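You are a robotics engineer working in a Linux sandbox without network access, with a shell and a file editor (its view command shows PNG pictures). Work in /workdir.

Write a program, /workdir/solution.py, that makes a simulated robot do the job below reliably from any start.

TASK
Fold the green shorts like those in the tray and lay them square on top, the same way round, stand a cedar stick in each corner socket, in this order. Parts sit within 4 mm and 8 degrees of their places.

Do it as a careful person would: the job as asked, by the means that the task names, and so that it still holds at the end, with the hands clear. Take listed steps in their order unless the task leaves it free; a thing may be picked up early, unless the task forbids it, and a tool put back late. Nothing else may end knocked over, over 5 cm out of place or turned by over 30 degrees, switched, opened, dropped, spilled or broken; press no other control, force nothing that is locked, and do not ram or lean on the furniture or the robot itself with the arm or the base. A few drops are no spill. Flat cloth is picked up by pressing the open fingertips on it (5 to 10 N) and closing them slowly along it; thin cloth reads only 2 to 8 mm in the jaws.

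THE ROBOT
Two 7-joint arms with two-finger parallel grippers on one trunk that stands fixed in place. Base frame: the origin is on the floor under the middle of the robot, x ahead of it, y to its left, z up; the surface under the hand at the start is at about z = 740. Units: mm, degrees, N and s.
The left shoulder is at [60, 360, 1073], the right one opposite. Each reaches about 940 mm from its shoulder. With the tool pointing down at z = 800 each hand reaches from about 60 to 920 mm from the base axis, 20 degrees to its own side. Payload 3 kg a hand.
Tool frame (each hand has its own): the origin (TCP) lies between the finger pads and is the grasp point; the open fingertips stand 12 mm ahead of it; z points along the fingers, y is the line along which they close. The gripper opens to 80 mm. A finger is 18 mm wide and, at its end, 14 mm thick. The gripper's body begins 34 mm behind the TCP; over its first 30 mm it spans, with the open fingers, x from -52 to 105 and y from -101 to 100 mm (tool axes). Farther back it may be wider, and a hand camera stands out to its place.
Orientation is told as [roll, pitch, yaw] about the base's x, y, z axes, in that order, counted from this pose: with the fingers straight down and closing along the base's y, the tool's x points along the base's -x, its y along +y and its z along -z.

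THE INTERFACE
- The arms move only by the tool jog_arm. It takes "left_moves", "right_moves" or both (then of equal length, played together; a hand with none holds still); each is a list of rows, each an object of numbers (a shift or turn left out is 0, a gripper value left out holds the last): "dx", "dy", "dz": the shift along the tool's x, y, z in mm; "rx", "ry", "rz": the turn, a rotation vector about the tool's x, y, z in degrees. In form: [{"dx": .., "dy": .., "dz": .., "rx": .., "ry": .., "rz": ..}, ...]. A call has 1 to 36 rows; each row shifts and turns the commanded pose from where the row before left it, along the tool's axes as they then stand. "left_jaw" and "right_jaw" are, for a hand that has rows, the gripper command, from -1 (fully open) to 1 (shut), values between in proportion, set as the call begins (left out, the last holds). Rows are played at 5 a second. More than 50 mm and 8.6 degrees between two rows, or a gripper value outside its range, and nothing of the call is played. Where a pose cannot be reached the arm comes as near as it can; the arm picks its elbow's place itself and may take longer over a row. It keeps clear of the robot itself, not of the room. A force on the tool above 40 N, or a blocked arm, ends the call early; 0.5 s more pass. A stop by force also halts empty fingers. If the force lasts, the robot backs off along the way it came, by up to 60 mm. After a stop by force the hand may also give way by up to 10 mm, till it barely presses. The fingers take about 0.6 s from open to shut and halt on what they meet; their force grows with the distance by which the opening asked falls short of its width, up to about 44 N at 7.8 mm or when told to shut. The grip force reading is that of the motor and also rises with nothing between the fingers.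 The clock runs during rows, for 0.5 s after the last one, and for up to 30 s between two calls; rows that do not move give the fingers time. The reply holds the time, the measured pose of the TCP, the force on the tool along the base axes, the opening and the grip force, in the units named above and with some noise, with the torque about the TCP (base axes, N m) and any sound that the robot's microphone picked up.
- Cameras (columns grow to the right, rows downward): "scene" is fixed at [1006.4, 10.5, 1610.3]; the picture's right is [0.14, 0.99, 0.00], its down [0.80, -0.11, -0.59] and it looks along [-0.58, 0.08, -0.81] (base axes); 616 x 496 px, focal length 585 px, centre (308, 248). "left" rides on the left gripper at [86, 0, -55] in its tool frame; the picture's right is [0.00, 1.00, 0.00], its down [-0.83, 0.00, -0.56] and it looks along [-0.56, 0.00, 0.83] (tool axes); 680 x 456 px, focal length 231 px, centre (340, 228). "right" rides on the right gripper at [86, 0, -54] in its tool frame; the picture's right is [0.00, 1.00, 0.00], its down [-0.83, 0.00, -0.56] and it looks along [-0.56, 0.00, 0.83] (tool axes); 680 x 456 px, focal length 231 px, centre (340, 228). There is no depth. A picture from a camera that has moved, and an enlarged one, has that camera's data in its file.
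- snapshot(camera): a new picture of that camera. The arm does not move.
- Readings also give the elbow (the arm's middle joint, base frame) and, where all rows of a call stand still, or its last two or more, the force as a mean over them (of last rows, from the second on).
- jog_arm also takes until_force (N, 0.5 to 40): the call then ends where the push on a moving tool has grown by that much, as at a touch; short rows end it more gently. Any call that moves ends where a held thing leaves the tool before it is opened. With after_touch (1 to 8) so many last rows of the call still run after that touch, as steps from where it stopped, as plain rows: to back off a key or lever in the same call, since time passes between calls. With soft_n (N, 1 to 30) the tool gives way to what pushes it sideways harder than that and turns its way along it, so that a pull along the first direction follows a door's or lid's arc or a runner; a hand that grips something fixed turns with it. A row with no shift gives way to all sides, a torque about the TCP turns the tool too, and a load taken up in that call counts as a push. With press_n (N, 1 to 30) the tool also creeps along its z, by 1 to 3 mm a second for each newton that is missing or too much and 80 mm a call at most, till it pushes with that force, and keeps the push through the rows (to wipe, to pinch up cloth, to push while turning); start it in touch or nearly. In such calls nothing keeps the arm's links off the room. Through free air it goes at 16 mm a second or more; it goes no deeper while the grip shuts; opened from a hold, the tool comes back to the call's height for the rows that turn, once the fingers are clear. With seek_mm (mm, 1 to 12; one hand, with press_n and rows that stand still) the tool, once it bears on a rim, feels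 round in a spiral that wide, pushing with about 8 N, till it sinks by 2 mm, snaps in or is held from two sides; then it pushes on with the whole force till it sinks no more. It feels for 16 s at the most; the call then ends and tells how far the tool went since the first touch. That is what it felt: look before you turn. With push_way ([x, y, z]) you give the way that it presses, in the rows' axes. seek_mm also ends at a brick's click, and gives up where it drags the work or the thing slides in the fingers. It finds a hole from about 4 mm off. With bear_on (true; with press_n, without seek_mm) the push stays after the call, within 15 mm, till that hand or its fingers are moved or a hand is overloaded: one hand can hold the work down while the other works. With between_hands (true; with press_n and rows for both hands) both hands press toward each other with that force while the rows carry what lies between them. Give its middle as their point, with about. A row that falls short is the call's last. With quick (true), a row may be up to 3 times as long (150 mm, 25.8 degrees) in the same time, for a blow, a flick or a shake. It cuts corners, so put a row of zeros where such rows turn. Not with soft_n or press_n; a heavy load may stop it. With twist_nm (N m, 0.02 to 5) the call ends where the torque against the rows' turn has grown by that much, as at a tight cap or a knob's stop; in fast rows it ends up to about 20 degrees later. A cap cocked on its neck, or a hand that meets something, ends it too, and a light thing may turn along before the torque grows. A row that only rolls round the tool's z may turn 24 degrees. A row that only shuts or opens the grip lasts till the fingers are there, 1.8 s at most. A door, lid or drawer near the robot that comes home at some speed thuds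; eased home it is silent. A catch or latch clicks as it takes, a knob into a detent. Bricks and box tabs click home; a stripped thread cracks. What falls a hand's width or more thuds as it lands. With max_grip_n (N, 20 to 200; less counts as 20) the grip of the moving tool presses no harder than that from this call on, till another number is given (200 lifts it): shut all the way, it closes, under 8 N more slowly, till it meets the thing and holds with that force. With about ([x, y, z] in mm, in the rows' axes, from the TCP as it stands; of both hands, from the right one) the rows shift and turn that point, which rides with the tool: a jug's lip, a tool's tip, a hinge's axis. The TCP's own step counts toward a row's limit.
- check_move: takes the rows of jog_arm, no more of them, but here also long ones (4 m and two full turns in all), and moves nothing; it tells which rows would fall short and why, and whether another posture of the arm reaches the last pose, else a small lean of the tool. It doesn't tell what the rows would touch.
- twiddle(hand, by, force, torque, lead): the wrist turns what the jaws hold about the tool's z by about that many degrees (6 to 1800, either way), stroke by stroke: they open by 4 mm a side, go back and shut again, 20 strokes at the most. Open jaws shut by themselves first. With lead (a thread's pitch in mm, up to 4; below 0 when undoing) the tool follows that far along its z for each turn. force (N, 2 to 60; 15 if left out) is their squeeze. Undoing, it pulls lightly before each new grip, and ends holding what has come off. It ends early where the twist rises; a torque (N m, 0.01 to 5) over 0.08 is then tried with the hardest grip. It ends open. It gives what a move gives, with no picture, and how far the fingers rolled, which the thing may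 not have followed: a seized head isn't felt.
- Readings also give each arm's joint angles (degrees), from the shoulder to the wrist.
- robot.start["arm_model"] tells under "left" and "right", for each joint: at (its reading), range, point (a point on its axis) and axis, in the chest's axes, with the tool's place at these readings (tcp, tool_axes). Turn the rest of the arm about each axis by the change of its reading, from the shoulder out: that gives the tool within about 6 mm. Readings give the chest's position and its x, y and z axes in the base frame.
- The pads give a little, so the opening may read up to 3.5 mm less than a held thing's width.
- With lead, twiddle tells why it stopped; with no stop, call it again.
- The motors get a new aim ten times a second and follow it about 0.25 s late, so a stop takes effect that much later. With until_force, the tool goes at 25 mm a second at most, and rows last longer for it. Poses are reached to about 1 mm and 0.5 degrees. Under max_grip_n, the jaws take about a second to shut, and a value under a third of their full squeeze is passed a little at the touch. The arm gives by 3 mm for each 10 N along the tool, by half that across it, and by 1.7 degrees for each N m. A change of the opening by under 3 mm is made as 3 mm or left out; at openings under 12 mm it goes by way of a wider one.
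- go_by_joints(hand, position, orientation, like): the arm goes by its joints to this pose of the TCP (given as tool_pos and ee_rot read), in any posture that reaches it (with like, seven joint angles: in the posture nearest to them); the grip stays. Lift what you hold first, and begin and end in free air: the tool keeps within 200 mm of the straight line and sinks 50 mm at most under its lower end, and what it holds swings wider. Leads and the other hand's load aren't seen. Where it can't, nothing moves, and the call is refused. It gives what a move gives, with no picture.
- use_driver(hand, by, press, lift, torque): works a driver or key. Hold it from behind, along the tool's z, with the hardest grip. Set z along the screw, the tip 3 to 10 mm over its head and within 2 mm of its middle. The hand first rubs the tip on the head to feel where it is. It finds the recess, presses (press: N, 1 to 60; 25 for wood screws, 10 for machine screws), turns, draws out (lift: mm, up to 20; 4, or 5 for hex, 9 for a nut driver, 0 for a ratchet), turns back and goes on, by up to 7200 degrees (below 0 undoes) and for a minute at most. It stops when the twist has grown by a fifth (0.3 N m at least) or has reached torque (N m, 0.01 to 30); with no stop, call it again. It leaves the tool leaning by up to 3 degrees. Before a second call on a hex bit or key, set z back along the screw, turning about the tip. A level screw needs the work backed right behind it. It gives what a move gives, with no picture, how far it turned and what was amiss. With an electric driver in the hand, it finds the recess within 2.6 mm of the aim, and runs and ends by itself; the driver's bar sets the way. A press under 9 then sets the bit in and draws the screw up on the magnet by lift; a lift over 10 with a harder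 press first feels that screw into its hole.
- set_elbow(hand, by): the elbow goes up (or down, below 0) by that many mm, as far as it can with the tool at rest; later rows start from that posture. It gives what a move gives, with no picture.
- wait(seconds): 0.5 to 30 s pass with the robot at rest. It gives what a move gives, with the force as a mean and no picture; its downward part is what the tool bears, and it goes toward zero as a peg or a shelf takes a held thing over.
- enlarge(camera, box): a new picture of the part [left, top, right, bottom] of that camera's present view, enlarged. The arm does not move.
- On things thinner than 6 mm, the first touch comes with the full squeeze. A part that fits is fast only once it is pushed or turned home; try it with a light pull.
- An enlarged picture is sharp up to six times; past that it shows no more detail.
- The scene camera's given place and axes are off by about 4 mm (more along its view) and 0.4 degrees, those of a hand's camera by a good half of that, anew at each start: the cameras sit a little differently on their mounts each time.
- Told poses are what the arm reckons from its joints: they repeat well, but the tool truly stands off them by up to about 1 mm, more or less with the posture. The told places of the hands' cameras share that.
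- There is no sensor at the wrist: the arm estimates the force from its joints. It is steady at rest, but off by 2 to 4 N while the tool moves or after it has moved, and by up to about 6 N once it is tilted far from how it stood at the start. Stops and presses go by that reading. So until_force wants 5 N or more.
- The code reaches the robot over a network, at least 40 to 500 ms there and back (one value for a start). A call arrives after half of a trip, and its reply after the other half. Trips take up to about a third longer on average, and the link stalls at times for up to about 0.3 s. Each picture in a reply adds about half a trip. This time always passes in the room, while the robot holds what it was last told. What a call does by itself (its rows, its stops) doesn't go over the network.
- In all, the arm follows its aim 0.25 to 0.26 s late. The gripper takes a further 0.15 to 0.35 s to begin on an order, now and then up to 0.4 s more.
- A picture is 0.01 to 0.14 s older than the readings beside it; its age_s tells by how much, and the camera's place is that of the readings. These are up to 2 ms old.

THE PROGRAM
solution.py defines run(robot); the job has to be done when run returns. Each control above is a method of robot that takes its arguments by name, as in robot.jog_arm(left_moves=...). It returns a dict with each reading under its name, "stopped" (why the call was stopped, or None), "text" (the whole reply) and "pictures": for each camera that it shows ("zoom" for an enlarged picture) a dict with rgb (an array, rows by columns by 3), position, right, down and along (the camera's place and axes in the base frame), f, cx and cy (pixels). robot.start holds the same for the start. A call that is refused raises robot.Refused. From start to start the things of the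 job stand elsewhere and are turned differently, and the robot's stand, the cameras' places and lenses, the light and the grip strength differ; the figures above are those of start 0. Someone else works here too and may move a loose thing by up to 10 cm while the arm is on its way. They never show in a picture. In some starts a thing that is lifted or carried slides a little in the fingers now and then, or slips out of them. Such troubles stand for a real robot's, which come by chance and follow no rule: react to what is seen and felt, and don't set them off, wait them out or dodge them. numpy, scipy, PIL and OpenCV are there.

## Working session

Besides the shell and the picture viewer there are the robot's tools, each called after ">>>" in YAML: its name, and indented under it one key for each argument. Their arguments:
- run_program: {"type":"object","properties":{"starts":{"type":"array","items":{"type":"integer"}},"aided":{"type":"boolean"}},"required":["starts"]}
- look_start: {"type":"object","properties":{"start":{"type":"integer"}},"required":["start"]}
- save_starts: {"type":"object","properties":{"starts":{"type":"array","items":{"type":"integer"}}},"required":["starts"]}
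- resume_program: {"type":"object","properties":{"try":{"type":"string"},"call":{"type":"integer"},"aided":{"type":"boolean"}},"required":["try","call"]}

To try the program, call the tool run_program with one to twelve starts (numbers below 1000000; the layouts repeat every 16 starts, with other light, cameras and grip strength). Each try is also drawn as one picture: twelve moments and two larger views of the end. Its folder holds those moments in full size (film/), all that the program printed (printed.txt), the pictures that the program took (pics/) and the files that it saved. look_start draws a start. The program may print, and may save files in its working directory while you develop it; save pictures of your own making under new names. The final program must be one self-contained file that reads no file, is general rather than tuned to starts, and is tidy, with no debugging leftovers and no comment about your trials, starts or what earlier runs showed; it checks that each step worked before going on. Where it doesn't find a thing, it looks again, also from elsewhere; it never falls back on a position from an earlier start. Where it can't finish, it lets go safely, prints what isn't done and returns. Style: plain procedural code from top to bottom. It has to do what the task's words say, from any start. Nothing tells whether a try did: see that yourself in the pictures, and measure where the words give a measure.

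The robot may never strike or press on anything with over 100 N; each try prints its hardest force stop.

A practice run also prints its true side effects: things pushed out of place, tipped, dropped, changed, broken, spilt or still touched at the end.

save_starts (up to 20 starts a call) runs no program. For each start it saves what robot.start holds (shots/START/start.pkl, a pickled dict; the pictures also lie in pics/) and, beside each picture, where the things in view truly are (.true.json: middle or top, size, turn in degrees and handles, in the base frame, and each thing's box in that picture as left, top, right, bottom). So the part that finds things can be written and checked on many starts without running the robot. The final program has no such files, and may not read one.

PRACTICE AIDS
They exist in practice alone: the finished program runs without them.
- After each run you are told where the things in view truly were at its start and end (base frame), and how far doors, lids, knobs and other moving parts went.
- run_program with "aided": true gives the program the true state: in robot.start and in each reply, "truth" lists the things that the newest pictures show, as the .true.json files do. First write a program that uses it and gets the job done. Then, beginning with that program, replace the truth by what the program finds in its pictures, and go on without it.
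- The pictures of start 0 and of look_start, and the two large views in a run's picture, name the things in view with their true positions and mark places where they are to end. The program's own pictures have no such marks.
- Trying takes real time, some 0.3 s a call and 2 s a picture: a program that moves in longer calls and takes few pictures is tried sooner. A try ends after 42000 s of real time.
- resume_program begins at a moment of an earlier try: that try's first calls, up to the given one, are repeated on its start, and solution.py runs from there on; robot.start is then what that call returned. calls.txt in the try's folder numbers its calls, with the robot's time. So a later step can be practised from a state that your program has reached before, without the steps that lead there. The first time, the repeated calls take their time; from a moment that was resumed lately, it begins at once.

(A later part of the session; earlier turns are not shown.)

```bash
cd /workdir && cat dev/core_cloth.py | head -520
```

```text
# ---------------------------------------------------------------- handling cloth

def holds_cloth(*hands):
    return all(1 < opening(hand) < 25 for hand in hands)


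def pinch(poses, width):
    """Presses the open fingertips on the cloth, closes them and lifts a little. A hand that misses tries again, wider."""
    approach = {hand: [clear_of_things(hand), raised(p, 90)] for hand, p in poses.items()}
    need(travel(approach, **{hand + '_jaw': jaw(width) for hand in poses}), 'a hand cannot get to the cloth')
    for wider, force in ((0, 7), (16, 9), (32, 10)):
        widths = dict.fromkeys(poses, min(width + wider, 80))
        if wider:
            grip(widths)
        move({hand: [raised(p, (widths[hand] / 2 + 14) * abs(tool_axes(p)[2, 1]))] for hand, p in poses.items()}, ease=3)
        grip(widths, rows=4, press_n=force)
        grip(dict.fromkeys(poses, 0), rows=5, press_n=force, max_grip_n=100)
        [state['robot'].snapshot(camera=hand) for hand in poses if PICS]  #dev
        move({hand: [raised(pose_of(hand), 30)] for hand in poses}, step=25)
        poses = {hand: p for hand, p in poses.items() if not holds_cloth(hand)}
        if not poses:
            return
        print('missed', sys._getframe(1).f_code.co_name, *poses)  #dev
    raise RuntimeError('the cloth is not caught')


def find_shorts(hand, xy, height, meanwhile=None):
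    """Looks for the shorts from over this place, then from elsewhere. Gives the places they cover and the picture."""
    for place in (xy, xy + [-40, 220 * SIDE[hand]], xy + [-40, -330 * SIDE[hand]]):
        picture = view(hand, place, height, meanwhile)
        points = cloth_in(picture, place)
        if len(points) > 1000:
            return points, picture
    raise RuntimeError('the shorts are not to be seen')


def easy_yaw(hand, xy, yaw):
    middle = bearing(hand, xy) - SIDE[hand] * 5
    return middle + wrap(yaw - middle, 180)


def at_tip(hand, points, way, depth):
    """The pose that pinches the outline's farthest tip along `way` from its two sides."""
    tip, inward = tip_of(points, way)
    p = pose(tip + depth * inward, TABLE + 17, easy_yaw(hand, tip, heading(inward)))
    if stretch(hand, p) > EASY_REACH[1]:
        askew = wrap(p[3] - bearing(hand, p), 180)
        p[3] += np.clip(askew, -30, 30) - askew
    return reaching(hand, p, 34, unit(p[3]))


def side_by_side(x, y, z, span, yaws, most=80, lean=0):
    return {hand: reaching(hand, pose((x, y + SIDE[hand] * span / 2), z, yaws[hand], (lean, 0)), most) for hand in HANDS}


def span_of_hands():
    return np.linalg.norm(pose_of('left')[:3] - pose_of('right')[:3])


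def carry_cloth(*pairs, **options):
    need(move_both(*pairs, **options) and holds_cloth(*HANDS), 'the cloth slipped from a hand')


def tighten(most):
    """Parts the hands till the cloth between them is taut, or they are this far apart. Gives their distance."""
    for _ in range(3):
        more = (most - span_of_hands()) / 2
        if more < 2:
            break
        move_both({hand: pose_of(hand) + [0, SIDE[hand] * more, 0, 0, 0, 0] for hand in HANDS}, step=4, ease=1, until_force=6)
        need(holds_cloth(*HANDS), 'the cloth slipped from a hand')
        tension = np.mean([-SIDE[hand] * state['reply'][hand + '_contact_force'][1] for hand in HANDS])
        log('span', span_of_hands(), tension)  #dev
        if tension > 3.5:
            break
    return span_of_hands()


def trail(start, way, marks, yaw):
    """Poses of the left hand at these distances along `way` and heights over the table."""
    return [reaching('left', pose(start + way * distance, TABLE + height, yaw), 50) for distance, height in marks]


def put_cloth_down(edge):
    """Lays whatever the hands hold on the free part of the table, and takes them away."""
    holders = [hand for hand in HANDS if holds_cloth(hand)][:1]
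    for hand in HANDS:
        if hand not in holders:
            grip({hand: 60})
            travel(to_rest(hand))
    for hand in holders:
        yaw = np.clip(pose_of(hand)[3], -70, 70) * (hand == 'left') + 60 * (hand == 'right')
        above = reaching(hand, raised(pose_of(hand), max(TABLE + 500 - pose_of(hand)[2], 0)))
        move({hand: [above] + [reaching(hand, pose((max(edge + 190, 600), 190), TABLE + height, yaw)) for height in (560, 110)]}, ease=3)
        grip({hand: 60})
        travel(to_rest(hand))


# ---------------------------------------------------------------- spreading the shorts
# Hung by one point, the shorts trail a corner of a hem lowest; hung by that, the other leg's.

def pick_up_shorts(tray):
    """The left hand takes the shorts wherever they lie, and holds them high."""
    points, _ = find_shorts('left', np.array([620.0, 230.0]), 520, to_rest('right'))
    on_table = points[(np.abs(points - tray[:2]) > TRAY_HALF + 35).any(axis=1)]
    if len(on_table) > 2000:
        middle = on_table.mean(axis=0)
        tail = on_table[np.argmax(np.linalg.norm(on_table - middle, axis=1))] - middle
        place = on_table[np.argmin(np.linalg.norm(on_table - middle - 0.42 * tail, axis=1))]
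        p = reaching('left', pose(place, TABLE + 32, easy_yaw('left', place, heading(tail))), 20)
        need(travel({'left': [raised(p, 100)]}, left_jaw=jaw(60)), 'a hand cannot get to the cloth')
        move({'left': [p]})
        grip({'left': 0}, max_grip_n=100)
        move({'left': [raised(p, 40)]})
        if not holds_cloth('left'):
            pinch({'left': raised(p, -13)}, 60)
    else:
        middle = tray[:2] + [-30, 70]
        pinch({'left': reaching('left', pose(middle, PILE_TOP + 36, -45), 20)}, 60)
    need(move({'left': [reaching('left', pose(middle, TABLE + 440, 0))]}), 'the cloth slipped from a hand')


def take_first_corner(start):
    """Trails the hanging shorts over the table, lets go, and takes the tip that trailed last."""
    way = unit(78)
    path = trail(start, way, [(0, 650), (50, 560), (540, 120), (620, 80)], 0)
    need(move({'left': path[:1]}, ease=4, rest=2) and move({'left': path[1:]}, step=40, ease=3), 'the cloth slipped from a hand')
    grip({'left': 60})
    points, _ = find_shorts('left', start + way * 280, 450)
    pinch({'left': at_tip('left', points, -way, 22)}, 60)


def take_second_corner(start, yaw):
    """The left hand hangs the shorts by their corner and trails their lower end. True if the right hand gets its bare tip."""
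    way, p = unit(heading([660, 650] - start)), pose_of('left')
    path = trail(start, way, [(-70, 735), (70, 650), (330, 590), (560, 420)], yaw)
    path = trail(start, way, PATHS[state.get('path', LANE % 2)], yaw)  #dev
    lifting = trail(p[:2], way, [(100, 310)], p[3]) + trail(p[:2], way, [(100, 660)], yaw) if p[2] < TABLE + 60 else \
        [reaching('left', pose((start[0] + 90, 400), TABLE + 560, yaw))]
    need(move({'left': lifting + path[:1]}, ease=5, rest=2) and move({'left': path[1:]}, step=40, ease=3), 'the cloth slipped from a hand')
    if 'path' in state: return way  #dev
    points = cloth_in(view('right', start + way * 170, 330), start + way * 170)
    need(len(points) > 1000 and holds_cloth('left'), 'the lower end of the shorts is not to be seen')
    pinch({'right': at_tip('right', points, -way, 18)}, 52)
    return opening('right') < 6.2


def lay_by_corners(near):
    """Stretches the shorts between the hands and lays them down away from the robot, their lower edge at x = near."""
    def hands(x, z):
        return side_by_side(x, CLOTH_LINE, TABLE + z, span, {'left': -90, 'right': 90})

    span, far = min(span_of_hands(), 530) - 10, 845
    carry_cloth({hand: raised(pose_of(hand), 150 if pose_of(hand)[2] < TABLE + 160 else 20) for hand in HANDS},
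                hands(near + 40, 550), ease=4, rest=1)
    span = min(tighten(605) - 40, 550)
    carry_cloth(hands(near - 15, 495), ease=3, rest=3)
    carry_cloth(hands(near + 25, 420), hands(near + 110, 380), hands(far, 460 + near - far), step=35, ease=3)


def waist_corners(points):
    return {hand: tip_of(points, unit(180 - 28 * SIDE[hand])) for hand in HANDS}


def spread_shorts(tray, edge):
    """Gets the shorts lying open with their waistband toward the robot. Gives the places they cover."""
    start, near = np.array([max(edge + 125, 490), 65]), max(edge + 55, 455)
    pick_up_shorts(tray)
    take_first_corner(start)
    experiment(start)  #dev
    for yaw in (-110, -40, -160, -80):
        single = take_second_corner(start, yaw)
        if single:
            lay_by_corners(near)
        grip({'right': 70})
        if single:
            points, _ = find_shorts('right', np.array([near + 130, CLOTH_LINE - 40]), 500)
            corners = waist_corners(points)
            log('waist', np.linalg.norm(corners['left'][0] - corners['right'][0]), area_of(points))  #dev
            if area_of(points) > 126000 and 300 < np.linalg.norm(corners['left'][0] - corners['right'][0]) < 400:
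                grip({'left': 70})
                return points
        travel(to_rest('right'))
    raise RuntimeError('the shorts do not fall open')


def open_legs(points, edge):
    """Peels the shorts up by the waist till the legs' inner flaps fall open, and lays them back."""
    def hands(x, z, most, lean):
        return side_by_side(x, CLOTH_LINE, TABLE + z, span, {'left': -45, 'right': 45}, most, lean)

    pinch({hand: reaching(hand, pose(tip + 19 * inward, TABLE + 17, -45 * SIDE[hand]), 24)
           for hand, (tip, inward) in waist_corners(points).items()}, 54)
    span, start, end = span_of_hands() - 6, (pose_of('left')[0] + pose_of('right')[0]) / 2, max(edge - 45, 390)
    top = min(start + 375, 835)
    carry_cloth(hands(start + 110, 160, 30, 10), hands(top, 365, 80, 15), step=40, ease=3, rest=3)
    if span < 320:
        span = tighten(335) - 6
    carry_cloth(hands(top - 25, min(top - end - 10, 345), 80, 15), hands(end + 60, 90, 10, 10), hands(end, 24, 0, 4), step=35, ease=3)
    grip(dict.fromkeys(HANDS, 60))
    points, _ = find_shorts('left', np.array([end + 220, CLOTH_LINE]), 540, to_rest('right'))
    log('area', area_of(points))  #dev
    need(area_of(points) > 180000, 'the shorts do not lie flat')
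    return points


# ---------------------------------------------------------------- folding the shorts
# Those on the pile are halved along and across: one fold toward the robot, one to its left, the waistband on top at the far side.

def take_side_seams(points):
    """Each hand pinches a side seam where the fold across is to run."""
    seams = {}
    for hand, side in SIDE.items():
        outmost = side * (side * points[:, 1]).max()
        x = end_of(points, 0, outmost - 15 * side, outmost - 115 * side) - LEG_LENGTH
        y = end_of(points, 1, x - 4, x + 4, side) - 15 * side
        seams[hand] = reaching(hand, pose((x, y), TABLE + 17, 89 - side), 16)
    log('seams', seams['left'][:2], seams['right'][:2])  #dev
    pinch(seams, 40)


def lay_doubled(pile):
    """Hangs the shorts from their side seams and lays them down doubled, the right half on the pile."""
    def hands(x, z, most=60, y=pile[1] + 168, drop=30):
        pair = side_by_side(x, y, TABLE + z, span, {'left': 88, 'right': 90}, most, 10)
        return {'left': raised(pair['left'], -drop), 'right': pair['right']}

    fold, span = pile[0] - 133, span_of_hands() - 6
    x, y = (pose_of('left')[:2] + pose_of('right')[:2]) / 2
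    carry_cloth({hand: raised(pose_of(hand), 145) for hand in HANDS}, hands(max(x, fold + 130), 330, y=y - 0.1 * (y - pile[1]), drop=0),
                hands(fold + 200, 390, drop=0), ease=4, rest=1)
    span = tighten(550) - 6
    need(span > 490, 'the side seams are not caught')
    carry_cloth(hands(fold + 375, 355), ease=3, rest=3)
    state['robot'].snapshot(camera='scene')  #dev
    carry_cloth(hands(fold + 335, 315), hands(fold + 255, 280), hands(fold + 150, 195, 10), hands(fold + 55, 108, 0), hands(fold, 59, 0),
                step=30, ease=3)


def lies_doubled(halves, middle):
    """Whether the fold is straight, and waistband and hems lie where they should, on both sides of the fold's middle."""
    left, right = ((halves[hand] - middle) * [1, SIDE[hand]] for hand in HANDS)
    sag, band = end_of(right, 0, 5, 50, -1), end_of(right, 0, 0, 30)
    corners, hems = ([end_of(half, 0, *strip) for half in (left, right)] for strip in ((140, 155), (225, 255)))
    log('doubled', sag, band, corners, hems)  #dev
    return sag < 27 and 232 < band < 276 and min(corners) > band - 26 and 160 < min(hems) and max(hems) < 226


def fold_across(pile):
    """Lays the held shorts down doubled. Gives the fold's two ends and the outer corners of the hems."""
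    for relays_left in (2, 1, 0):
        lay_doubled(pile)
        ends = {hand: pose_of(hand)[:2] for hand in HANDS}
        middle = (ends['left'] + ends['right']) / 2
        grip({'left': 40})
        picture = view('left', middle + [130, 30], 480)
        halves = {hand: cloth_in(picture, middle + [130, 0], z=z) for hand, z in (('left', TABLE + 12), ('right', PILE_TOP + 7))}
        need(len(halves['left']) > 1000, 'the shorts are not to be seen')
        ends['left'] = tip_of(halves['left'], unit(140))[0] + [8, -17]
        if lies_doubled(halves, middle):
            break
        need(relays_left, 'the shorts do not lie evenly doubled')
        pinch({'left': pose(ends['left'], TABLE + 17, 88)}, 36)
    grip({'right': 40})
    travel({'left': [pose((580, 480), TABLE + 240, 60)], 'right': [raised(pose_of('right'), 140)]})
    return ends, {'left': tip_of(halves['left'], unit(55))[0], 'right': tip_of(halves['right'], unit(-60))[0]}


def take_left_half(ends, hems):
    """The right hand takes the left leg's hem and draws it aside; the left hand takes the fold's left end."""
    log('hems', ends['left'], ends['right'], hems['left'], hems['right'])  #dev
    move({'right': [pose(ends['left'] + [180, -200], TABLE + 220, 190)]})
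    pinch({'right': reaching('right', pose(hems['left'] + 17 * unit(225), TABLE + 17, 216), 36, unit(36))}, 46)
    aside = pose(ends['left'] + 172 * unit(-36), TABLE + 55, 144, (6, 8))
    need(move({'right': [aside]}, step=30, ease=3), 'the cloth slipped from a hand')
    if state['reply']['right_joint angles'][2] < 25:
        go_by_joints('right', aside, ELBOW_OUT)
    pinch({'left': pose(ends['left'], TABLE + 17, 88, (0, -12))}, 34)


def fold_along(ends, hems):
    """Turns the left half over onto the right: the right hand leads with the hem, the left follows with the fold."""
    middle = (ends['left'] + ends['right']) / 2
    pairs = []
    for x, y, z, hem_way, hem_rise, yaw in TURNING:
        xy = middle + [x, y]
        pairs.append({'left': pose(xy, TABLE + z, min(yaw, bearing('left', xy) + 105), 10 * unit(hem_way) + [0, -25]),
                      'right': pose(xy + 165 * unit(hem_way), TABLE + z + hem_rise, hem_way + 180, [0, 5] - 8 * unit(hem_way))})
    last = pairs[-1]
    last['right'][:3] = [*(hems['right'] + [-8, 20]), PILE_TOP + 28]
    apart = last['left'][:3] - last['right'][:3]
    last['left'][:3] = last['right'][:3] + apart * 168 / np.linalg.norm(apart)
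    carry_cloth(*pairs, step=30, ease=3)
    move({'right': [raised(last['right'], -9)]})
    grip({'right': 36})
    move({'right': [raised(pose_of('right'), 90), pose((640, -580), TABLE + 260, 120)]})
    state['robot'].snapshot(camera='right')  #dev
    closing = [pose(ends['right'] + [60, 45], PILE_TOP + 82, -45, (10, -15)), pose(ends['right'] + [34, 0], PILE_TOP + 47, -85, (12, -12)),
               pose(ends['right'] + [12, 0], PILE_TOP + 25, -90, (12, -12))]
    need(move({'left': closing}, step=20, ease=3), 'the cloth slipped from a hand')
    state['robot'].snapshot(camera='right')  #dev
    grip({'left': 36})
    travel({'left': [raised(pose_of('left'), 100), REST['left']]})


def inspect_fold(outline):
    """Checks that the folded shorts cover the pile's outline closely and that their top is smooth."""
    pile = middle_of(outline)
    look_from_above('right', pile, 460)
    picture = close_up('right', [*pile, PILE_TOP + 12], 230)
    points = cloth_in(picture, pile, 260, PILE_TOP + 12)
    need(len(points) > 1000, 'the shorts are not on the pile')
    beyond = np.array([outline.min(axis=0) - points.min(axis=0), points.max(axis=0) - outline.max(axis=0)])
    apart = max(KDTree(outline).query(points)[0].max(), KDTree(points).query(outline)[0].max())
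    colours, _, places = overhead(picture, PILE_TOP + 17, pile, 150)
    x, y = np.moveaxis(places - pile, -1, 0)
    top = (np.abs(x + 20) < 85) & (y < 135) & (y > 0.42 * x - 25)
    creases = ndimage.gaussian_gradient_magnitude(np.log(colours[..., 1] + 4.0), 1.2)[top] > 0.03
    log('neat', beyond, apart, creases.sum())  #dev
    need(-16 <= beyond.min() and beyond.max() <= 21 and -10 <= beyond.sum(axis=0).min() and apart < 32, 'the shorts do not lie square on the pile')
    need(creases.mean() < 0.025, 'the shorts do not lie smooth')


def fold_shorts(tray, outline, edge):
    for _ in range(6):
        try:
            take_side_seams(open_legs(spread_shorts(tray, edge), edge))
            ends, hems = fold_across(middle_of(outline))
            take_left_half(ends, hems)
            fold_along(ends, hems)
            inspect_fold(outline)
            need(state['robot'].t > AGAIN, 'GOOD')  #dev
            return True
        except RuntimeError as trouble:
            print('Starting the fold again:', trouble)
            log('AGAIN', trouble)  #dev
            put_cloth_down(edge)
            if state['robot'].t > LIMIT: return False  #dev
    return False


def run(robot):
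    state.update(robot=robot, reply=robot.start, yaw={'left': -70.0, 'right': 70.0})
    begin(robot)  #dev
    try:
        home, edge = survey()
        row = np.array([[max(edge + 60, 525) + 70 * place, min(home[1], WORK_PLACE[1]) - 222] for place in (3, 2, 1, 0)])
        clear_sticks_away(home, edge, row)
        tray, picture = bring_tray(home, WORK_PLACE)
        outline = pile_in(picture, tray[:2], 260)
        folded = fold_shorts(tray, outline, edge)
        tray, empty = fill_sockets(tray, edge, row)
        bring_tray(tray, home, by_sticks=not empty)
        print('folded', folded, 'empty', len(empty))  #dev
    except RuntimeError as trouble:
        print('Not done:', trouble)
    travel({**to_rest('left'), **to_rest('right')})
```

```bash
cd /workdir && cat dev/core_see.py dev/core_things.py
```

```text
def overhead(picture, z, centre, radius, cell=CELL):
    """The picture redrawn as a map of level z: its colours, where it has any, and each cell's x and y."""
    span = np.arange(-radius, radius + cell / 2, cell)
    places = np.stack(np.meshgrid(centre[0] + span, centre[1] + span, indexing='ij'), axis=-1)
    points = np.dstack([places, np.full(places.shape[:2], z)])
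    pixels = project(picture, points).astype(np.float32)
    height, width = picture['rgb'].shape[:2]
    seen = ((points - picture['position']) @ picture['along'] > 1) & (pixels > 1).all(-1) & (pixels < [width - 2, height - 2]).all(-1)
    colours = cv2.remap(cv2.GaussianBlur(picture['rgb'], (0, 0), 1.0), pixels - 0.5, None, cv2.INTER_LINEAR)
    return colours * seen[..., None], seen, places


def tints(colours):
    """How far green stands above red, and above blue, as logarithms."""
    level = np.log(colours.astype(np.float32) + 4)
    return level[..., 1] - level[..., 0], level[..., 1] - level[..., 2]


def green(colours):
    over_red, over_blue = tints(colours)
    return (over_red > 0.06) & (over_blue > 0.16)


def largest(mask):
    labels, count = ndimage.label(ndimage.binary_opening(mask, np.ones((3, 3))))
    if count == 0:
        return labels > 0
    return ndimage.binary_fill_holes(labels == 1 + np.argmax(np.bincount(labels.ravel())[1:]))


def cloth_in(picture, centre, radius=600.0, z=TABLE + 8):
    """The places that the green shorts cover."""
    colours, seen, places = overhead(picture, z, centre, radius)
    return places[largest(green(colours) & seen)]


def area_of(points):
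    return len(points) * CELL ** 2


def middle_of(points):
    return (points.min(axis=0) + points.max(axis=0)) / 2


def tip_of(points, way):
    """The outline's farthest tip along `way`, and the direction from it into the cloth."""
    along = points @ way
    tip = points[along > along.max() - 4].mean(axis=0)
    tip = tip + way * (along.max() - tip @ way)
    inward = points[np.linalg.norm(points - tip, axis=1) < 55].mean(axis=0) - tip
    return tip, inward / np.linalg.norm(inward)


def end_of(points, axis, low, high, sign=1):
    """The median place of the outline's end along this axis (0 for x, 1 for y), over a strip of the other axis."""
    across = points[:, 1 - axis]
    lines = np.unique(across[(across >= min(low, high)) & (across <= max(low, high))])
    return sign * np.median([(sign * points[across == line, axis]).max() for line in lines]) if len(lines) else np.nan

# ---------------------------------------------------------------- finding the tray, the sticks and the table
# The tray's place is (x, y, yaw). A stick is (middle, axes), with its length along the third axis.

def turned(points, degrees):
    c, s = unit(degrees)
    return np.asarray(points, float) @ [[c, s], [-s, c]]


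def in_tray(tray, points):
    return tray[:2] + turned(points, tray[2])


def fit_edges(picture, edges, outward, guess, leeway, swing):
    """The place near `guess` where these edge points are best lighter outward than inward, and how well."""
    light = np.log(cv2.GaussianBlur(picture['rgb'], (0, 0), 1.0)[..., 1] + 4.0)

    def contrast(shifts, yaw, gap):
        marks = np.array([edges + gap * outward, edges - gap * outward]) @ Rotation.from_euler('z', yaw, degrees=True).as_matrix().T
        pixels = project(picture, marks + np.pad(guess[:2] + shifts, ((0, 0), (0, 1)))[:, None, None])
        values = ndimage.map_coordinates(light, np.moveaxis(pixels[..., ::-1], -1, 0) - 0.5, order=1)
        return np.tanh((values[:, 0] - values[:, 1]) / 0.35).mean(axis=-1)

    span = np.linspace(-leeway, leeway, 29)
    shifts = np.stack(np.meshgrid(span, span), axis=-1).reshape(-1, 2)
    yaws = guess[2] + np.arange(-swing, swing + 0.5)
    scores = np.array([contrast(shifts, yaw, 2.5) for yaw in yaws])
    row, column = np.unravel_index(np.argmax(scores), scores.shape)
    coarse = np.array([*shifts[column], yaws[row]])
    best = minimize(lambda v: -contrast(v[None, :2], v[2] if swing else guess[2], 1.2)[0], coarse, method='Nelder-Mead',
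                    options={'initial_simplex': coarse + np.vstack([np.zeros(3), np.diag([1.0, 1.0, 0.4])])}).x
    return best + [*guess[:2], 0], scores.max()


def fit_rims(picture, holes, guess, leeway, swing):
    """Fits the light rims round these dark holes (middle, half size) of the tray."""
    sides = [([*(middle + half * (way + share * way[::-1])), RIM], [*way, 0]) for middle, half in holes
             for way in unit(np.arange(0, 360, 90)).T.round() for share in np.linspace(-0.8, 0.8, 6 + int(max(half) / 12))]
    return fit_edges(picture, *np.array(sides).transpose(1, 0, 2), guess, leeway, swing)


def fit_foot(picture, foot, yaw):
    """Fits the dark lower end of a held stick, of which the hand's camera sees one face."""
    half = STICK[0] / 2
    sides = [([-half, y, foot[2]], [-1, 0, 0]) for y in np.linspace(-10, 10, 12)]
    sides += [([-half, half * side, foot[2] + z], [0, side, 0]) for z in np.linspace(3, 24, 6) for side in (-1, 1)]
    return fit_edges(picture, *np.array(sides).transpose(1, 0, 2), np.array([*foot[:2], yaw]), 9, 0)


def tray_in(picture, guess):
    holes = [(0, TRAY_HALF - WALL)] + [(socket, SOCKET_HALF) for socket in SOCKETS]
    tray, score = fit_rims(picture, holes, guess, 40, 20)
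    return tray if score > 0.35 else None


def pile_in(picture, centre, radius):
    """The places that the top pair in the tray covers."""
    colours, seen, places = overhead(picture, PILE_TOP, centre, radius)
    over_red, over_blue = tints(colours)
    return places[largest((over_red > 0.03) & (over_blue < -0.07) & seen)]


def cedar_patches(picture):
    """The pixels of each patch of cedar in the picture."""
    colours = cv2.GaussianBlur(picture['rgb'], (0, 0), 1.0)
    over_red, over_blue = tints(colours)
    mask = (over_red < -0.34) & (over_blue + over_red < 0.08) & (colours[..., 0] > 30)
    labels, count = ndimage.label(ndimage.binary_opening(mask, np.ones((3, 3))))
    return [np.argwhere(labels == label)[:, ::-1] + 0.5 for label in range(1, count + 1)]


def sticks_in(picture):
    """Roughly where sticks are on the table, as far as this picture shows them."""
    places = []
    for patch in cedar_patches(picture):
        place = on_level(picture, patch.mean(axis=0), TABLE + STICK[2] / 2)
        distance = (place - picture['position']) @ picture['along']
        if distance > 0 and len(patch) * (distance / picture['f']) ** 2 > 250 and (np.abs(place[:2] - [580, 0]) < [420, 680]).all():
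            places.append(place[:2])
    return places


def fit_stick(picture, patch, stick, hinges, leeway):
    """Moves the stick (by about `leeway` in height) and turns it about these axes till its outline is the patch's."""
    ways = unit(np.arange(0, 360, 10))
    outline = (patch @ ways).max(axis=0)
    scale = (stick[0] - picture['position']) @ picture['along'] / picture['f']

    def moved(v):
        return stick[0] + v[1:4], Rotation.from_rotvec(v[4:] @ hinges, degrees=True).as_matrix() @ stick[1]

    def misfit(v):
        middle, axes = moved(v)
        gaps = (project(picture, middle + STICK_CORNERS @ axes.T) @ ways).max(axis=0) - outline - COLOUR_BLUR - v[0]
        return np.r_[gaps * scale, 2 * v[0], 2 * v[3] / leeway]

    best = least_squares(misfit, np.zeros(4 + len(hinges)), loss='soft_l1', f_scale=1.5)
    return moved(best.x), np.sqrt(np.mean(best.fun ** 2))


def patch_at(picture, point):
    """The patch of cedar nearest to the point in the picture, or None."""
    least = 200 * (picture['f'] / np.linalg.norm(point - picture['position'])) ** 2
    patches = [patch for patch in cedar_patches(picture) if len(patch) > least]
    return min(patches, key=lambda patch: np.linalg.norm(patch.mean(axis=0) - project(picture, point)), default=None)


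def stick_at(picture, xy):
    """The stick nearest to the place, standing, lying or leaning, or None."""
    patch = patch_at(picture, np.array([*xy, TABLE + STICK[2] / 2]))
    if patch is None:
        return None
    fits = [fit_stick(picture, patch, (on_level(picture, patch.mean(axis=0), TABLE + height / 2),
                                       Rotation.from_euler('yz', [tilt, yaw], degrees=True).as_matrix()), np.eye(3)[2:], 1)
            for tilt, height in ((0, STICK[2]), (90, STICK[0])) for yaw in range(0, 90 + tilt, 45)]
    stick, misfit = min(fits, key=lambda fit: fit[1])
    if misfit > 1.5:
        stick, misfit = min((fit_stick(picture, patch, start, np.eye(3), 60) for start, _ in fits), key=lambda fit: fit[1])
    return stick if misfit < 4 else None


def seated(picture, tray, socket):
    """Whether a stick stands right down in this socket, in a picture taken from over the tray's middle."""
    top = np.array([*in_tray(tray, socket), SEATED_TOP])
    patch = patch_at(picture, top)
    if patch is None:
        return False
    outward = turned(on_level(picture, patch, SEATED_TOP)[:, :2] - top[:2], -tray[2]) * np.sign(socket)
    return (np.abs(outward.max(axis=0) - 12) < 6).all()


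def table_edge(picture, tray):
    """The x of the first long straight edge in front of the tray, or None."""
    colours, seen, places = overhead(picture, TABLE, tray[:2] + [-200, 250], 380)
    light = np.log(colours + 4.0)
    steps = np.where(seen[4:] & seen[:-4], np.abs(light[4:] - light[:-4]).max(axis=-1), 0)
    edges = places[:-4, 0, 0][np.median(steps, axis=1) > 0.07]
    return max(edges[edges < tray[0] - TRAY_HALF[0] - 30], default=None)
```

```bash
cd /workdir && cat dev/core_sticks.py dev/hook.py; cat dev/lg.py dev/story.py dev/sheet.py; ls runs
```

```text
# ---------------------------------------------------------------- the tray

def find_tray(guess):
    """Looks at the tray from above. Gives its place and the picture."""
    for aside in ([0, 0], [-70, 60], [-40, -90]):
        look_from_above('right', guess[:2] + aside, 470)
        picture = close_up('right', [*guess[:2], RIM], 290)
        tray = tray_in(picture, guess)
        if tray is not None:
            log('tray', tray, [t['centre'] for t in true('storage tray')])  #dev
            return tray, picture
    raise RuntimeError('the tray is not to be seen')


def survey():
    """Finds the tray by the pile in it, and the table's near edge."""
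    for lookout in LOOKOUTS:
        picture = view('right', lookout, 560, to_rest('left'))
        pile = pile_in(picture, lookout, 600)
        if len(pile) < 5000:
            continue
        tray = tray_in(picture, np.array([*middle_of(pile), 0.0]))
        edge = None if tray is None else table_edge(picture, tray)
        if edge is not None:
            log('edge', edge - tray[0])  #dev
            return find_tray(tray)[0], edge
    raise RuntimeError('the tray or the edge of the table is not to be seen')


def slide_tray(tray, goal, by_sticks):
    """Slides the tray with both hands, by its near wall or by the sticks in its near sockets."""
    def holds(place):
        if by_sticks:
            return {hand: pose(in_tray(place, socket), SEATED_TOP - 9, place[2]) for hand, socket in zip(HANDS, SOCKETS[2:])}
        return {hand: pose(in_tray(place, [WALL / 2 - TRAY_HALF[0], 20 + 95 * SIDE[hand]]), RIM - 2, place[2] - 90 * SIDE[hand])
                for hand in HANDS}

    first, last = holds(tray), holds(goal)
    for hand in HANDS if by_sticks else ():
        first[hand][4:] = last[hand][4:] = reaching(hand, last[hand], 16, unit(0))[4:]
    width, thickness = (48, STICK[0]) if by_sticks else (36, WALL)
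    above = {hand: [clear_of_things(hand), raised(first[hand], 80)] for hand in HANDS}
    if travel(above, left_jaw=jaw(width), right_jaw=jaw(width)) and move_both(first, step=30, ease=3):
        grip(dict.fromkeys(HANDS, 0))
        if all(abs(opening(hand) - thickness) < 4 for hand in HANDS):
            move_both(last, step=20, ease=3, rest=1)
        grip(dict.fromkeys(HANDS, width))
    move_both({hand: raised(pose_of(hand), 110) for hand in HANDS})
    travel(to_rest('left'))


def bring_tray(tray, goal, by_sticks=False):
    """Gets the tray to the goal. Gives its place and a picture of it there."""
    for _ in range(3):
        slide_tray(tray, goal, by_sticks)
        tray, picture = find_tray(np.array([*pose_of('right')[:2] + ([179, 154] if by_sticks else [197, 75]), goal[2]]))
        if np.linalg.norm(tray[:2] - goal[:2]) < 8 and abs(tray[2] - goal[2]) < 2:
            return tray, picture
    raise RuntimeError('the tray does not slide to its place')


# ---------------------------------------------------------------- the sticks
# The right hand holds a stick STICK_HOLD above its foot, tilted as its reach asks.

def holds_stick():
    return np.abs(opening('right') - STICK).min() < 3.5


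def look_at_stick(xy, others, yaw=None):
    """The stick near this place (or None), and where the other sticks are."""
    look_from_above('right', xy, 230, yaw)
    picture = close_up('right', [*xy, TABLE + 40], 120)
    stick = stick_at(picture, xy)
    if stick is None:
        return None, others
    log('stick', stick[0], heading(stick[1][:, 0]), stick[1][2, 2], [(t['centre'], t['yaw']) for t in true('cedar stick') if np.linalg.norm(t['centre'] - stick[0]) < 40])  #dev
    others = [other for other in others if np.linalg.norm(other - xy) > 80]
    for other in sticks_in(picture):
        fit = stick_at(picture, other)
        others.append(other if fit is None else fit[0][:2])
    return stick, [other for other in others if np.linalg.norm(other - stick[0][:2]) > 22]


def stands_on_table(stick):
    return abs(stick[1][2, 2]) > 0.98 and stick[0][2] < TABLE + 45


def stick_grasps(stick, tilts):
    """Ways to take the stick: the pose, the width there, the tilts for taking and for setting down, the height of the hold, a cost."""
    middle, axes = stick
    lowest = [-np.inf, -np.inf, TABLE + 18]
    for across, width in zip(np.vstack([axes.T, -axes.T]), np.tile(STICK, 2)):
        yaw = wrap(heading(across) - 135) + 45
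        up = max(axes[:, 2], -axes[:, 2], key=lambda end: end[2] + 0.3 * end[:2] @ unit(yaw))
        slope = heading([up[2], up[:2] @ unit(yaw)])
        upper_end = np.maximum(middle + (STICK_HOLD - STICK[2] / 2) * up, lowest)
        askew = 300 * abs(across[2])
        for tilt in tilts:
            if width < STICK[2] and abs(tilt - slope) < 56:
                yield tilted(upper_end, yaw, tilt), width, (tilt, np.clip(tilt - slope, -38, 38)), STICK_HOLD, askew + 0.5 * tilt
            if abs(up[2]) < 0.7:
                yield tilted(np.maximum(middle, lowest), yaw, tilt - 14), width, (tilt - 14,) * 2, 18, askew + 0.5 * tilt + 20 + width


def off_tray(points, tray):
    return (np.abs(turned(points[..., :2] - tray[:2], -tray[2])) - TRAY_HALF).max(axis=-1)


def clash(p, width, others, tray):
    """By how much the open hand in this pose would come too near to other sticks and to the tray's walls."""
    fingers = [[0, side * (width / 2 + 16), 10] for side in (1, -1)]
    parts = p[:3] + np.vstack([fingers, HAND_EDGE]) @ tool_axes(p).T
    room = min([np.linalg.norm(part[:2] - other) for part in parts for other in others if part[2] < TABLE + STICK[2] + 5] + [36])
    outside = off_tray(parts, tray)
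    on_wall = np.minimum(16 - np.r_[np.abs(outside[:2] + WALL / 2), outside[2:]], RIM + 6 - parts[:, 2])
    return 36 - room + max(on_wall.max(), 0)


def carrying_path(corners, yaws, tilts):
    """Poses from corner to corner. After the first leg the tool turns and tilts evenly from its first values to its last."""
    corners = np.array(corners)
    marks = np.r_[0.0, np.cumsum(np.linalg.norm(np.diff(corners[:, :2], axis=0), axis=1) + 1e-3)]
    stops = np.union1d(marks[1:], np.linspace(marks[1], marks[-1], 14))
    return [tilted([np.interp(stop, marks, column) for column in corners.T], np.interp(stop, marks[[1, -1]], yaws),
                   np.interp(stop, marks[[1, -1]], tilts)) for stop in stops]


def carry_stick(stick, others, tray, route, tilts, yaws):
    """Takes the stick in the easiest way along the route (x, y, height over the table). Gives the path, or None if it is lost."""
    plans = []
    for grasp, width, tilting, hold, cost in stick_grasps(stick, tilts):
        corners = [grasp[:3]] + [[x, y, TABLE + hold + lift] for x, y, lift in [(*grasp[:2], route[0][2]), *route]]
        for yaw in np.add(yaws, 90 * (width == STICK[2])):
            path = carrying_path(corners, [grasp[3], yaw], tilting)
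            risk = 6 * (clash(grasp, width, others, tray) + clash(raised(path[-1], -LOW_LIFT), width, others, tray))
            effort = max(strain('right', p) for p in [grasp, *path]) + 0.04 * (abs(yaw - grasp[3]) + abs(grasp[3] - pose_of('right')[3]))
            plans.append((cost + risk + effort, grasp, width, path))
    _, grasp, width, path = min(plans, key=lambda plan: plan[0])
    log('plan', _, width, grasp, path[-1])  #dev
    if travel({'right': [raised(grasp, 80)]}, right_jaw=jaw(width + 20)):
        care = {'step': 30} if stands_on_table(stick) else {'step': 5, 'until_force': 12}
        if move({'right': [grasp]}, **care) or pose_of('right')[2] < grasp[2] + 10:
            grip({'right': 0}, max_grip_n=200)
            if holds_stick() and move({'right': path}, step=40, ease=3) and holds_stick():
                return path
    set_stick_down()
    return None


def set_stick_down():
    """Lowers a held stick till it touches, and takes the hand away."""
    if holds_stick():
        move({'right': [raised(pose_of('right'), TABLE + 14 - pose_of('right')[2])]}, step=2, ease=1, until_force=6)
    release_stick()


def release_stick():
    grip({'right': max(opening('right'), STICK[0]) + 18})
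    move({'right': [raised(pose_of('right'), 75)]}, step=30)


def free_way(corners, others, tray):
    points = np.vstack([np.linspace(a, b, 40) for a, b in zip(corners, corners[1:])])
    return off_tray(points, tray).min() > 20 and all(np.linalg.norm(points - other, axis=1).min() > 40 for other in others)


def park_stick(xy, sticks, tray, edge, row):
    """Brings the stick to the farthest free place of the row, keeping it just over the table where the way is free."""
    stick, others = look_at_stick(xy, sticks)
    if stick is None:
        return
    spot = max(row, key=lambda place: min([np.linalg.norm(place - other) for other in others] + [45]))
    ways = [[spot], [(edge + 60, stick[0][1]), (edge + 60, spot[1]), spot]]
    routes = [[(*corner, LOW_LIFT) for corner in way] for way in ways if stands_on_table(stick) and free_way([stick[0][:2], *way], others, tray)]
    routes.append([(*spot, 100), (*spot, LOW_LIFT)])
    if carry_stick(stick, others, tray, routes[0], (14, 26, 38), (-90, 90)):
        set_stick_down()


def in_row(xy, row):
    return np.linalg.norm(row - xy, axis=1).min() < 22


def clear_sticks_away(tray, edge, row):
    """Lines the sticks up beside the tray, out of the way of the tray and the cloth."""
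    misses = 0
    for _ in range(14):
        sticks = sticks_in(view('right', LOOKOUTS[misses % len(LOOKOUTS)], 560))
        loose = [xy for xy in sticks if not in_row(xy, row)]
        if loose:
            park_stick(min(loose, key=lambda xy: xy[1] + 0.7 * xy[0]), sticks, tray, edge, row)
        elif len(sticks) == len(SOCKETS) or misses == len(LOOKOUTS) - 1:
            return
        else:
            misses += 1
    raise RuntimeError('the sticks cannot be cleared away')


def aim_at_socket(tray, socket, hover):
    """The pose that has the held stick's foot on the socket's mouth, or None.

    The socket is seen from outside the tray and from inside; the two views agree only at the camera's true height."""
    mouth = np.array([*in_tray(tray, socket), RIM])
    sights = []
    for share in (1.3, 0.7):
        move({'right': [np.r_[in_tray(tray, socket * [1, share]), hover[2:]]]}, step=30, rest=1)
        foot = raised(pose_of('right'), -STICK_HOLD)[:3]
        picture = close_up('right', (foot + mouth) / 2, 62)
        fits = [fit_rims(picture, [(0, SOCKET_HALF)], np.array([*mouth[:2], tray[2]]), 10, 0)]
        if not sights:
            fits.append(fit_foot(picture, foot, hover[3]))
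            hand = foot[:2]
        log('fits', *[f[0][:2] for f in fits], *[f[1] for f in fits])  #dev
        if min(score for _, score in fits) < 0.5:
            return None
        sights += [(place[:2], (place[:2] - picture['position'][:2]) / (picture['position'][2] - RIM)) for place, _ in fits]
    places, slants = np.array(sights).transpose(1, 0, 2)
    higher = (places[0, 1] - places[2, 1]) / (slants[2, 1] - slants[0, 1])
    outer, foot, inner = places + higher * slants
    log('aim', higher, (outer + inner) / 2, foot - hand)  #dev
    return np.r_[(outer + inner) / 2 + hand - foot, RIM + STICK_HOLD, hover[3:]]


def feel_into_socket(aim):
    """Lowers the stick at the aim and, where it meets the rim, at places round it. True once it is in."""
    for offset in PROBES:
        spot = aim + [*offset, 0, 0, 0, 0]
        move({'right': [np.r_[pose_of('right')[:2], aim[2] + 8, aim[3:]], raised(spot, 7)]}, step=15, rest=1)
        move({'right': [raised(spot, -27)]}, step=3.5, ease=1, until_force=7)
        log('probe', offset, pose_of('right')[2] - aim[2])  #dev
        if not holds_stick() or pose_of('right')[2] < aim[2] - 12:
            return True
    move({'right': [raised(spot, 9)]})
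    return False


def socket_stick(stick, others, tray, socket, filled):
    """Takes a stick from the row, low along the tray's end to the socket, and stands it in there, or else back in the row."""
    corner, beside = in_tray(tray, [socket[0], -200]), in_tray(tray, socket * [1, 1.3])
    hover = RIM - TABLE + 10
    lift = hover + 35 * any(np.linalg.norm(corner - place) < 80 for place in filled)
    route = [(tray[0] + 125 * np.sign(socket[0]), stick[0][1], lift), (*corner, lift), (*beside, lift), (*beside, hover)]
    path = carry_stick(stick, others, tray, route, (14,), (180 + tray[2],))
    if path is None:
        return
    for _ in range(2):
        aim = aim_at_socket(tray, socket, path[-1])
        if not holds_stick() or aim is not None and feel_into_socket(aim):
            release_stick()
            return
    move({'right': path[::-1]}, step=40, ease=3)
    set_stick_down()


def fill_sockets(tray, edge, row):
    """Stands a stick in each socket. Gives the tray's place, and the sockets that stay empty."""
    for attempts_left in range(14, -1, -1):
        tray, picture = find_tray(tray)
        empty = [socket for socket in SOCKETS if not seated(picture, tray, socket)]
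        if not empty or not attempts_left:
            break
        filled = [in_tray(tray, socket) for socket in SOCKETS if seated(picture, tray, socket)]
        for lookout in [None, *LOOKOUTS]:
            sticks = sticks_in(picture if lookout is None else view('right', lookout, 560))
            free = [xy for xy in sticks if all(np.linalg.norm(xy - place) > 35 for place in filled)]
            if free:
                break
        else:
            break
        xy = max(free, key=lambda xy: 1000 * in_row(xy, row) + np.sign(empty[0][0]) * xy[0])
        stick, others = look_at_stick(xy, sticks, 90) if in_row(xy, row) else (None, None)
        if stick is not None and stands_on_table(stick):
            socket_stick(stick, others, tray, empty[0], filled)
        else:
            park_stick(xy, sticks, tray, edge, row)
    return tray, empty

# ======== dev hook ========
import pickle, sys
class Spy:
    def __init__(s, robot):
        s.r = robot; s.start = robot.start; s.Refused = robot.Refused; s.n = 0; s.log = open('log.txt', 'w'); s.truth = robot.start.get('truth'); s.t = 0; s.tag = ''
    def note(s, *a):
        s.log.write('# ' + ' '.join(str(np.round(x, 1).tolist()) if isinstance(x, (np.ndarray, float, np.floating)) else str(x) for x in a) + '\n'); s.log.flush()
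    def __getattr__(s, name):
        def call(**kw):
            try: r = getattr(s.r, name)(**kw)
            except s.Refused as e:
                s.note('REFUSED', name, str(e)[:200]); raise
            s.n += 1
            f = sys._getframe(1); names = []
            while f and f.f_code.co_name != 'run': names.append(f.f_code.co_name); f = f.f_back
            skip = ('jog', 'move', 'move_both', 'grip', 'travel', 'view', 'close_up', 'look_from_above', 'find_shorts', 'carry_cloth', '<listcomp>', 'call')
            names = [n for n in names if n not in skip] + ['run', 'run']
            s.tag = names[0] if names[0] != 'pinch' else 'pinch_' + names[1]
            s.t = r.get('clock', s.t)
            opts = {k: (round(v, 2) if isinstance(v, float) else v) for k, v in kw.items() if not k.endswith('_moves') and not isinstance(v, list)}
            line = f'{s.n} t={s.t} {name} <{s.tag}> {opts}'
            for h in HANDS:
                if h + '_moves' in kw or kw.get('hand') == h:
                    if h + '_tool_pos' in r:
                        line += f" | {h[0].upper()}[{len(kw.get(h + '_moves', []))}] {r[h + '_tool_pos']} {r[h + '_ee_rot']} F{r[h + '_contact_force']} w{r[h + '_grip_width']} q{[int(q) for q in r[h + '_joint angles']]}"
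            if r.get('stopped'): line += ' STOP ' + r['stopped'][:80]
            for l in r['text'].split('\n'):
                if 'short' in l or 'sound' in l or 'heard' in l or 'left the' in l or 'slid' in l: line += ' !! ' + l[:150]
            if r.get('pictures'):
                s.truth = r.get('truth')
                for c, p in r['pictures'].items():
                    q = dict(p); q['rgb'] = cv2.imencode('.png', p['rgb'])[1]; q['truth'] = s.truth; q['tag'] = s.tag; q['hands'] = {h: pose_of(h) for h in HANDS}
                    pickle.dump(q, open(f'p{s.n:03d}.pkl', 'wb'))
                line += ' tag=' + s.tag
                for t in s.truth or []:
                    if 'own_corners' in t: line += f" TRUE H{[[int(v) for v in c] for c in t['own_corners'][:2]]} W{[[int(v) for v in c] for c in t['own_corners'][2:]]} N{[int(v) for v in t['neck']]} top{t['top_z']} open{t['lies_open']}"
            s.log.write(line + '\n'); s.log.flush()
            return r
        return call
def begin(robot):
    spy = Spy(robot)
    state['robot'] = spy
    global LANE
    LANE = LANES.get(robot.start['left_tool_pos'][0], 0)
    return spy
PICS = False
def true(name):
    return [t for t in state['robot'].truth or [] if t['name'] == name]
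def log(*a):
    state['robot'].note(*a)
def tag(t):
    state['robot'].tag = t
def G():
    return true('green shorts')[0]
AGAIN = 520; LIMIT = 600
PATHS = [[(-110, 750), (0, 735), (470, 410), (600, 380)], [(-70, 735), (70, 650), (330, 590), (560, 420)]]
def experiment(start):
    if state.get('exp'): return
    state['exp'] = 1
    travel({'right': [clear_of_things('right'), pose((start[0] - 20, -230), 1130, 80, (0, 12))]})
    try:
        for k in range(12):
            yaw = [-110, -20, -170, -70, 40, -150][(k // 2 + LANE // 2) % 6]; state['path'] = (k + LANE) % 2
            way = take_second_corner(start, yaw)
            state['robot'].snapshot(camera='right'); log('EXP', k, yaw, state['path'], heading(way))
    finally:
        del state['path']
# usage: lg.py rundir from to : compact log lines
import sys,re
a,b=int(sys.argv[2]),int(sys.argv[3]); n=0
for l in open(sys.argv[1]+'/log.txt'):
    if l[0].isdigit(): n=int(l.split()[0])
    if a<=n<=b:
        l=re.sub(r'(-?\d+)\.\d+',r'\1',re.sub(r'w(\d+)\.(\d)',r'w\1_\2',l.rstrip())); l=re.sub(r"jog_arm |\{\} |t=\d+ | tag=\w+|'| hand out of reach, approached as far as the arm can",'',l).replace(', ',',')
        print(l[:int(sys.argv[4]) if len(sys.argv)>4 else 300])
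# usage: story.py rundirs : one line per fold cycle
import sys,re,numpy as np
for d in sys.argv[1:]:
    out=d.split('start')[-1]+': '; C=None
    for l in open(d+'/log.txt'):
        m=re.search(r'TRUE H(\[\[.*?\]\]) W(\[\[.*?\]\])',l)
        if m: C=np.array(eval(m[1])+eval(m[2]))
        m=re.search(r'<pinch_(\w+)> .*max_grip',l)
        if m:
            s={'take_first_corner':'1','take_second_corner':'2','open_legs':'W','take_side_seams':'S','fold_across':'s','fold_along':'f','pick_up_shorts':'0'}.get(m[1],m[1])+'('
            for p,w in re.findall(r'[LR]\[\d+\] (\[.*?\]).*? w([\d.]+)',l):
                if s[0] in '12W': e=np.linalg.norm(C[:,:2]-eval(p)[:2],axis=1); s+='HHWW'[e.argmin()]+f'{e.min():.0f}:'
                s+=w+' '
            out+=s[:-1]+') '
        for k,n in (('span','sp'),('waist','wa'),('area','ar'),('doubled','db'),('neat','NEAT'),('tip','tip'),('flat','fl')):
            if l.startswith('# '+k+' '): out+=n+','.join(str(int(float(x)/1000 if float(x)>9999 else float(x))) for x in re.findall(r'-?\d[\d.]*',l.replace('float64',''))[:1 if k=='span' else 9])+' '
        if l.startswith('# AGAIN'): out+='X '+' '.join(l.split()[-3:])+'\n    '
    print(out.rstrip())
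# usage: sheet.py out cols width tag[,tag] rundirs...   (tags may carry :index)
import sys,glob,pickle,cv2,numpy as np
def load(f):
    q=pickle.load(open(f,'rb')); q['rgb']=cv2.imdecode(q['rgb'],1); return q
def pics(d,tag):
    out=[]
    for f in sorted(glob.glob(d+'/p[0-9]*.pkl')):
        q=pickle.load(open(f,'rb'))
        if q['tag']==tag or tag=='*':
            q['rgb']=cv2.imdecode(q['rgb'],1); q['name']=d.split('start')[-1].strip('/')+' '+f[-7:-4]+' '+q['tag']; out.append(q)
    return out
def sheet(out,cols,w,items,gamma=0.8):
    ims=[]; h=int(w*items[0][0].shape[0]/items[0][0].shape[1])
    for im,name in items:
        s=min(w/im.shape[1],h/im.shape[0]); im=cv2.resize(im,None,fx=s,fy=s,interpolation=cv2.INTER_AREA if s<1 else cv2.INTER_CUBIC)
        c=np.zeros((h,w,3),np.uint8); im=im[:h,:w]; c[:im.shape[0],:im.shape[1]]=(255*(im[...,::-1]/255.)**gamma).astype(np.uint8)
        cv2.putText(c,name,(3,13),0,0.45,(0,0,0),3); cv2.putText(c,name,(3,13),0,0.45,(0,255,255),1); ims.append(c)
    while len(ims)%cols: ims.append(np.zeros_like(ims[0]))
    cv2.imwrite(out,np.vstack([np.hstack(ims[i:i+cols]) for i in range(0,len(ims),cols)]))
if __name__=='__main__':
    items=[]
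    for d in sys.argv[5:]:
        for t in sys.argv[4].split(','):
            ps=pics(d,t.split(':')[0])
            if ':' in t:
                i=int(t.split(':')[1]); ps=[ps[i]] if -len(ps)<=i<len(ps) else [dict(rgb=np.zeros((456,680,3),np.uint8),name='-')]
            items+=[(p['rgb'],p['name']) for p in ps]
    sheet(sys.argv[1],int(sys.argv[2]),int(sys.argv[3]),items)
002_start9
003_start9
004_start9
005_start10
005_start15
005_start9
006_start10
006_start11
006_start12
006_start14
006_start15
006_start4
006_start5
006_start9
007_start10
007_start11
007_start15
007_start25
007_start26
007_start27
007_start31
007_start9
009_start10
009_start11
009_start15
009_start25
009_start26
009_start27
009_start31
009_start42
009_start43
009_start47
009_start58
009_start9
010_start0
010_start10
010_start11
010_start12
010_start15
010_start2
010_start3
010_start4
010_start6
010_start7
010_start8
010_start9
011_start4
012_start0
012_start10
012_start11
012_start12
012_start15
012_start2
012_start25
012_start26
012_start31
012_start4
012_start6
012_start9
013_start0
013_start10
013_start11
013_start12
013_start15
013_start2
013_start3
013_start4
013_start6
013_start7
013_start8
013_start9
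014_start0
014_start10
014_start11
014_start12
014_start15
014_start2
014_start3
014_start4
014_start6
014_start7
014_start8
014_start9
015_start0
015_start10
015_start11
015_start12
015_start15
015_start2
015_start3
015_start4
015_start6
015_start7
015_start8
015_start9
016_start0
016_start10
016_start11
016_start12
016_start15
016_start2
016_start3
016_start4
016_start6
016_start7
016_start8
016_start9
017_start12
018_start12
```

```bash
cd /workdir && grep -n "^# fits\|^# aim\|^# probe\|^# tray\|^# edge" runs/016_start6/log.txt | cut -c1-170 | head -60; cat runs/016_start6/printed.txt | head -30
```

```text
3:# edge -322.0
6:# tray [782.5, -299.6, -0.2] [[785.0, -300.0, 758.0]]
70:# tray [649.0, -236.0, -0.1] [[651.0, -236.0, 758.0]]
310:# tray [649.0, -235.9, -0.1] [[651.0, -236.0, 758.0]]
321:# fits [830.0, -82.7] [826.1, -37.3] 1.0 1.0
324:# fits [830.4, -81.9] 1.0
325:# aim -1.2 [830.8, -82.3] [-0.9, -0.0]
328:# probe [0.0, 0.0] -27.1
333:# tray [648.8, -236.0, -0.1] [[651.0, -236.0, 758.0]]
344:# fits [830.7, -389.0] [825.8, -436.6] 1.0 0.9
347:# fits [830.4, -389.7] 1.0
348:# aim -1.0 [831.0, -389.4] [0.0, -0.7]
351:# probe [0.0, 0.0] -26.8
356:# tray [649.0, -235.8, -0.1] [[651.0, -236.0, 758.0]]
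367:# fits [472.9, -83.6] [469.8, -30.2] 1.0 0.7
370:# fits [473.2, -83.2] 1.0
371:# aim -0.6 [473.3, -83.4] [-1.2, 6.4]
374:# probe [0.0, 0.0] 0.1
377:# probe [2.6, 0.0] 0.3
380:# probe [-2.6, 0.0] 0.5
383:# probe [0.0, 2.6] -1.4
386:# probe [0.0, -2.6] 0.1
389:# probe [2.6, 2.6] 0.0
392:# probe [2.6, -2.6] 0.2
395:# probe [-2.6, -2.6] 0.1
398:# probe [-2.6, 2.6] 0.0
402:# fits [472.9, -83.6] [469.3, -28.7] 1.0 0.7
405:# fits [473.3, -82.9] 1.0
406:# aim -0.9 [473.6, -83.3] [-1.3, 7.0]
409:# probe [0.0, 0.0] -0.2
412:# probe [2.6, 0.0] 0.0
415:# probe [-2.6, 0.0] -0.3
418:# probe [0.0, 2.6] -0.5
421:# probe [0.0, -2.6] -0.4
424:# probe [2.6, 2.6] -0.2
427:# probe [2.6, -2.6] -0.4
430:# probe [-2.6, -2.6] -0.7
433:# probe [-2.6, 2.6] -0.6
441:# tray [648.8, -236.1, -0.1] [[651.0, -236.0, 758.0]]
452:# fits [473.1, -83.6] [470.0, -29.5] 1.0 0.7
455:# fits [472.9, -83.1] 1.0
456:# aim -0.8 [473.4, -83.3] [-0.5, 6.7]
459:# probe [0.0, 0.0] 0.0
462:# probe [2.6, 0.0] 0.2
465:# probe [-2.6, 0.0] -0.2
468:# probe [0.0, 2.6] -0.3
471:# probe [0.0, -2.6] -0.2
474:# probe [2.6, 2.6] -0.1
477:# probe [2.6, -2.6] -0.4
480:# probe [-2.6, -2.6] -0.5
483:# probe [-2.6, 2.6] -0.5
487:# fits [472.9, -83.4] [469.1, -29.3] 1.0 0.7
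490:# fits [473.0, -82.8] 1.0
491:# aim -0.9 [473.4, -83.1] [-1.0, 7.5]
494:# probe [0.0, 0.0] -0.3
497:# probe [2.6, 0.0] -0.2
500:# probe [-2.6, 0.0] -0.4
503:# probe [0.0, 2.6] -0.5
506:# probe [0.0, -2.6] -0.4
509:# probe [2.6, 2.6] -0.4
Starting the fold again: the shorts do not lie flat
Starting the fold again: a hand cannot get to the cloth
Starting the fold again: a hand cannot get to the cloth
Starting the fold again: a hand cannot get to the cloth
folded False empty 2
```

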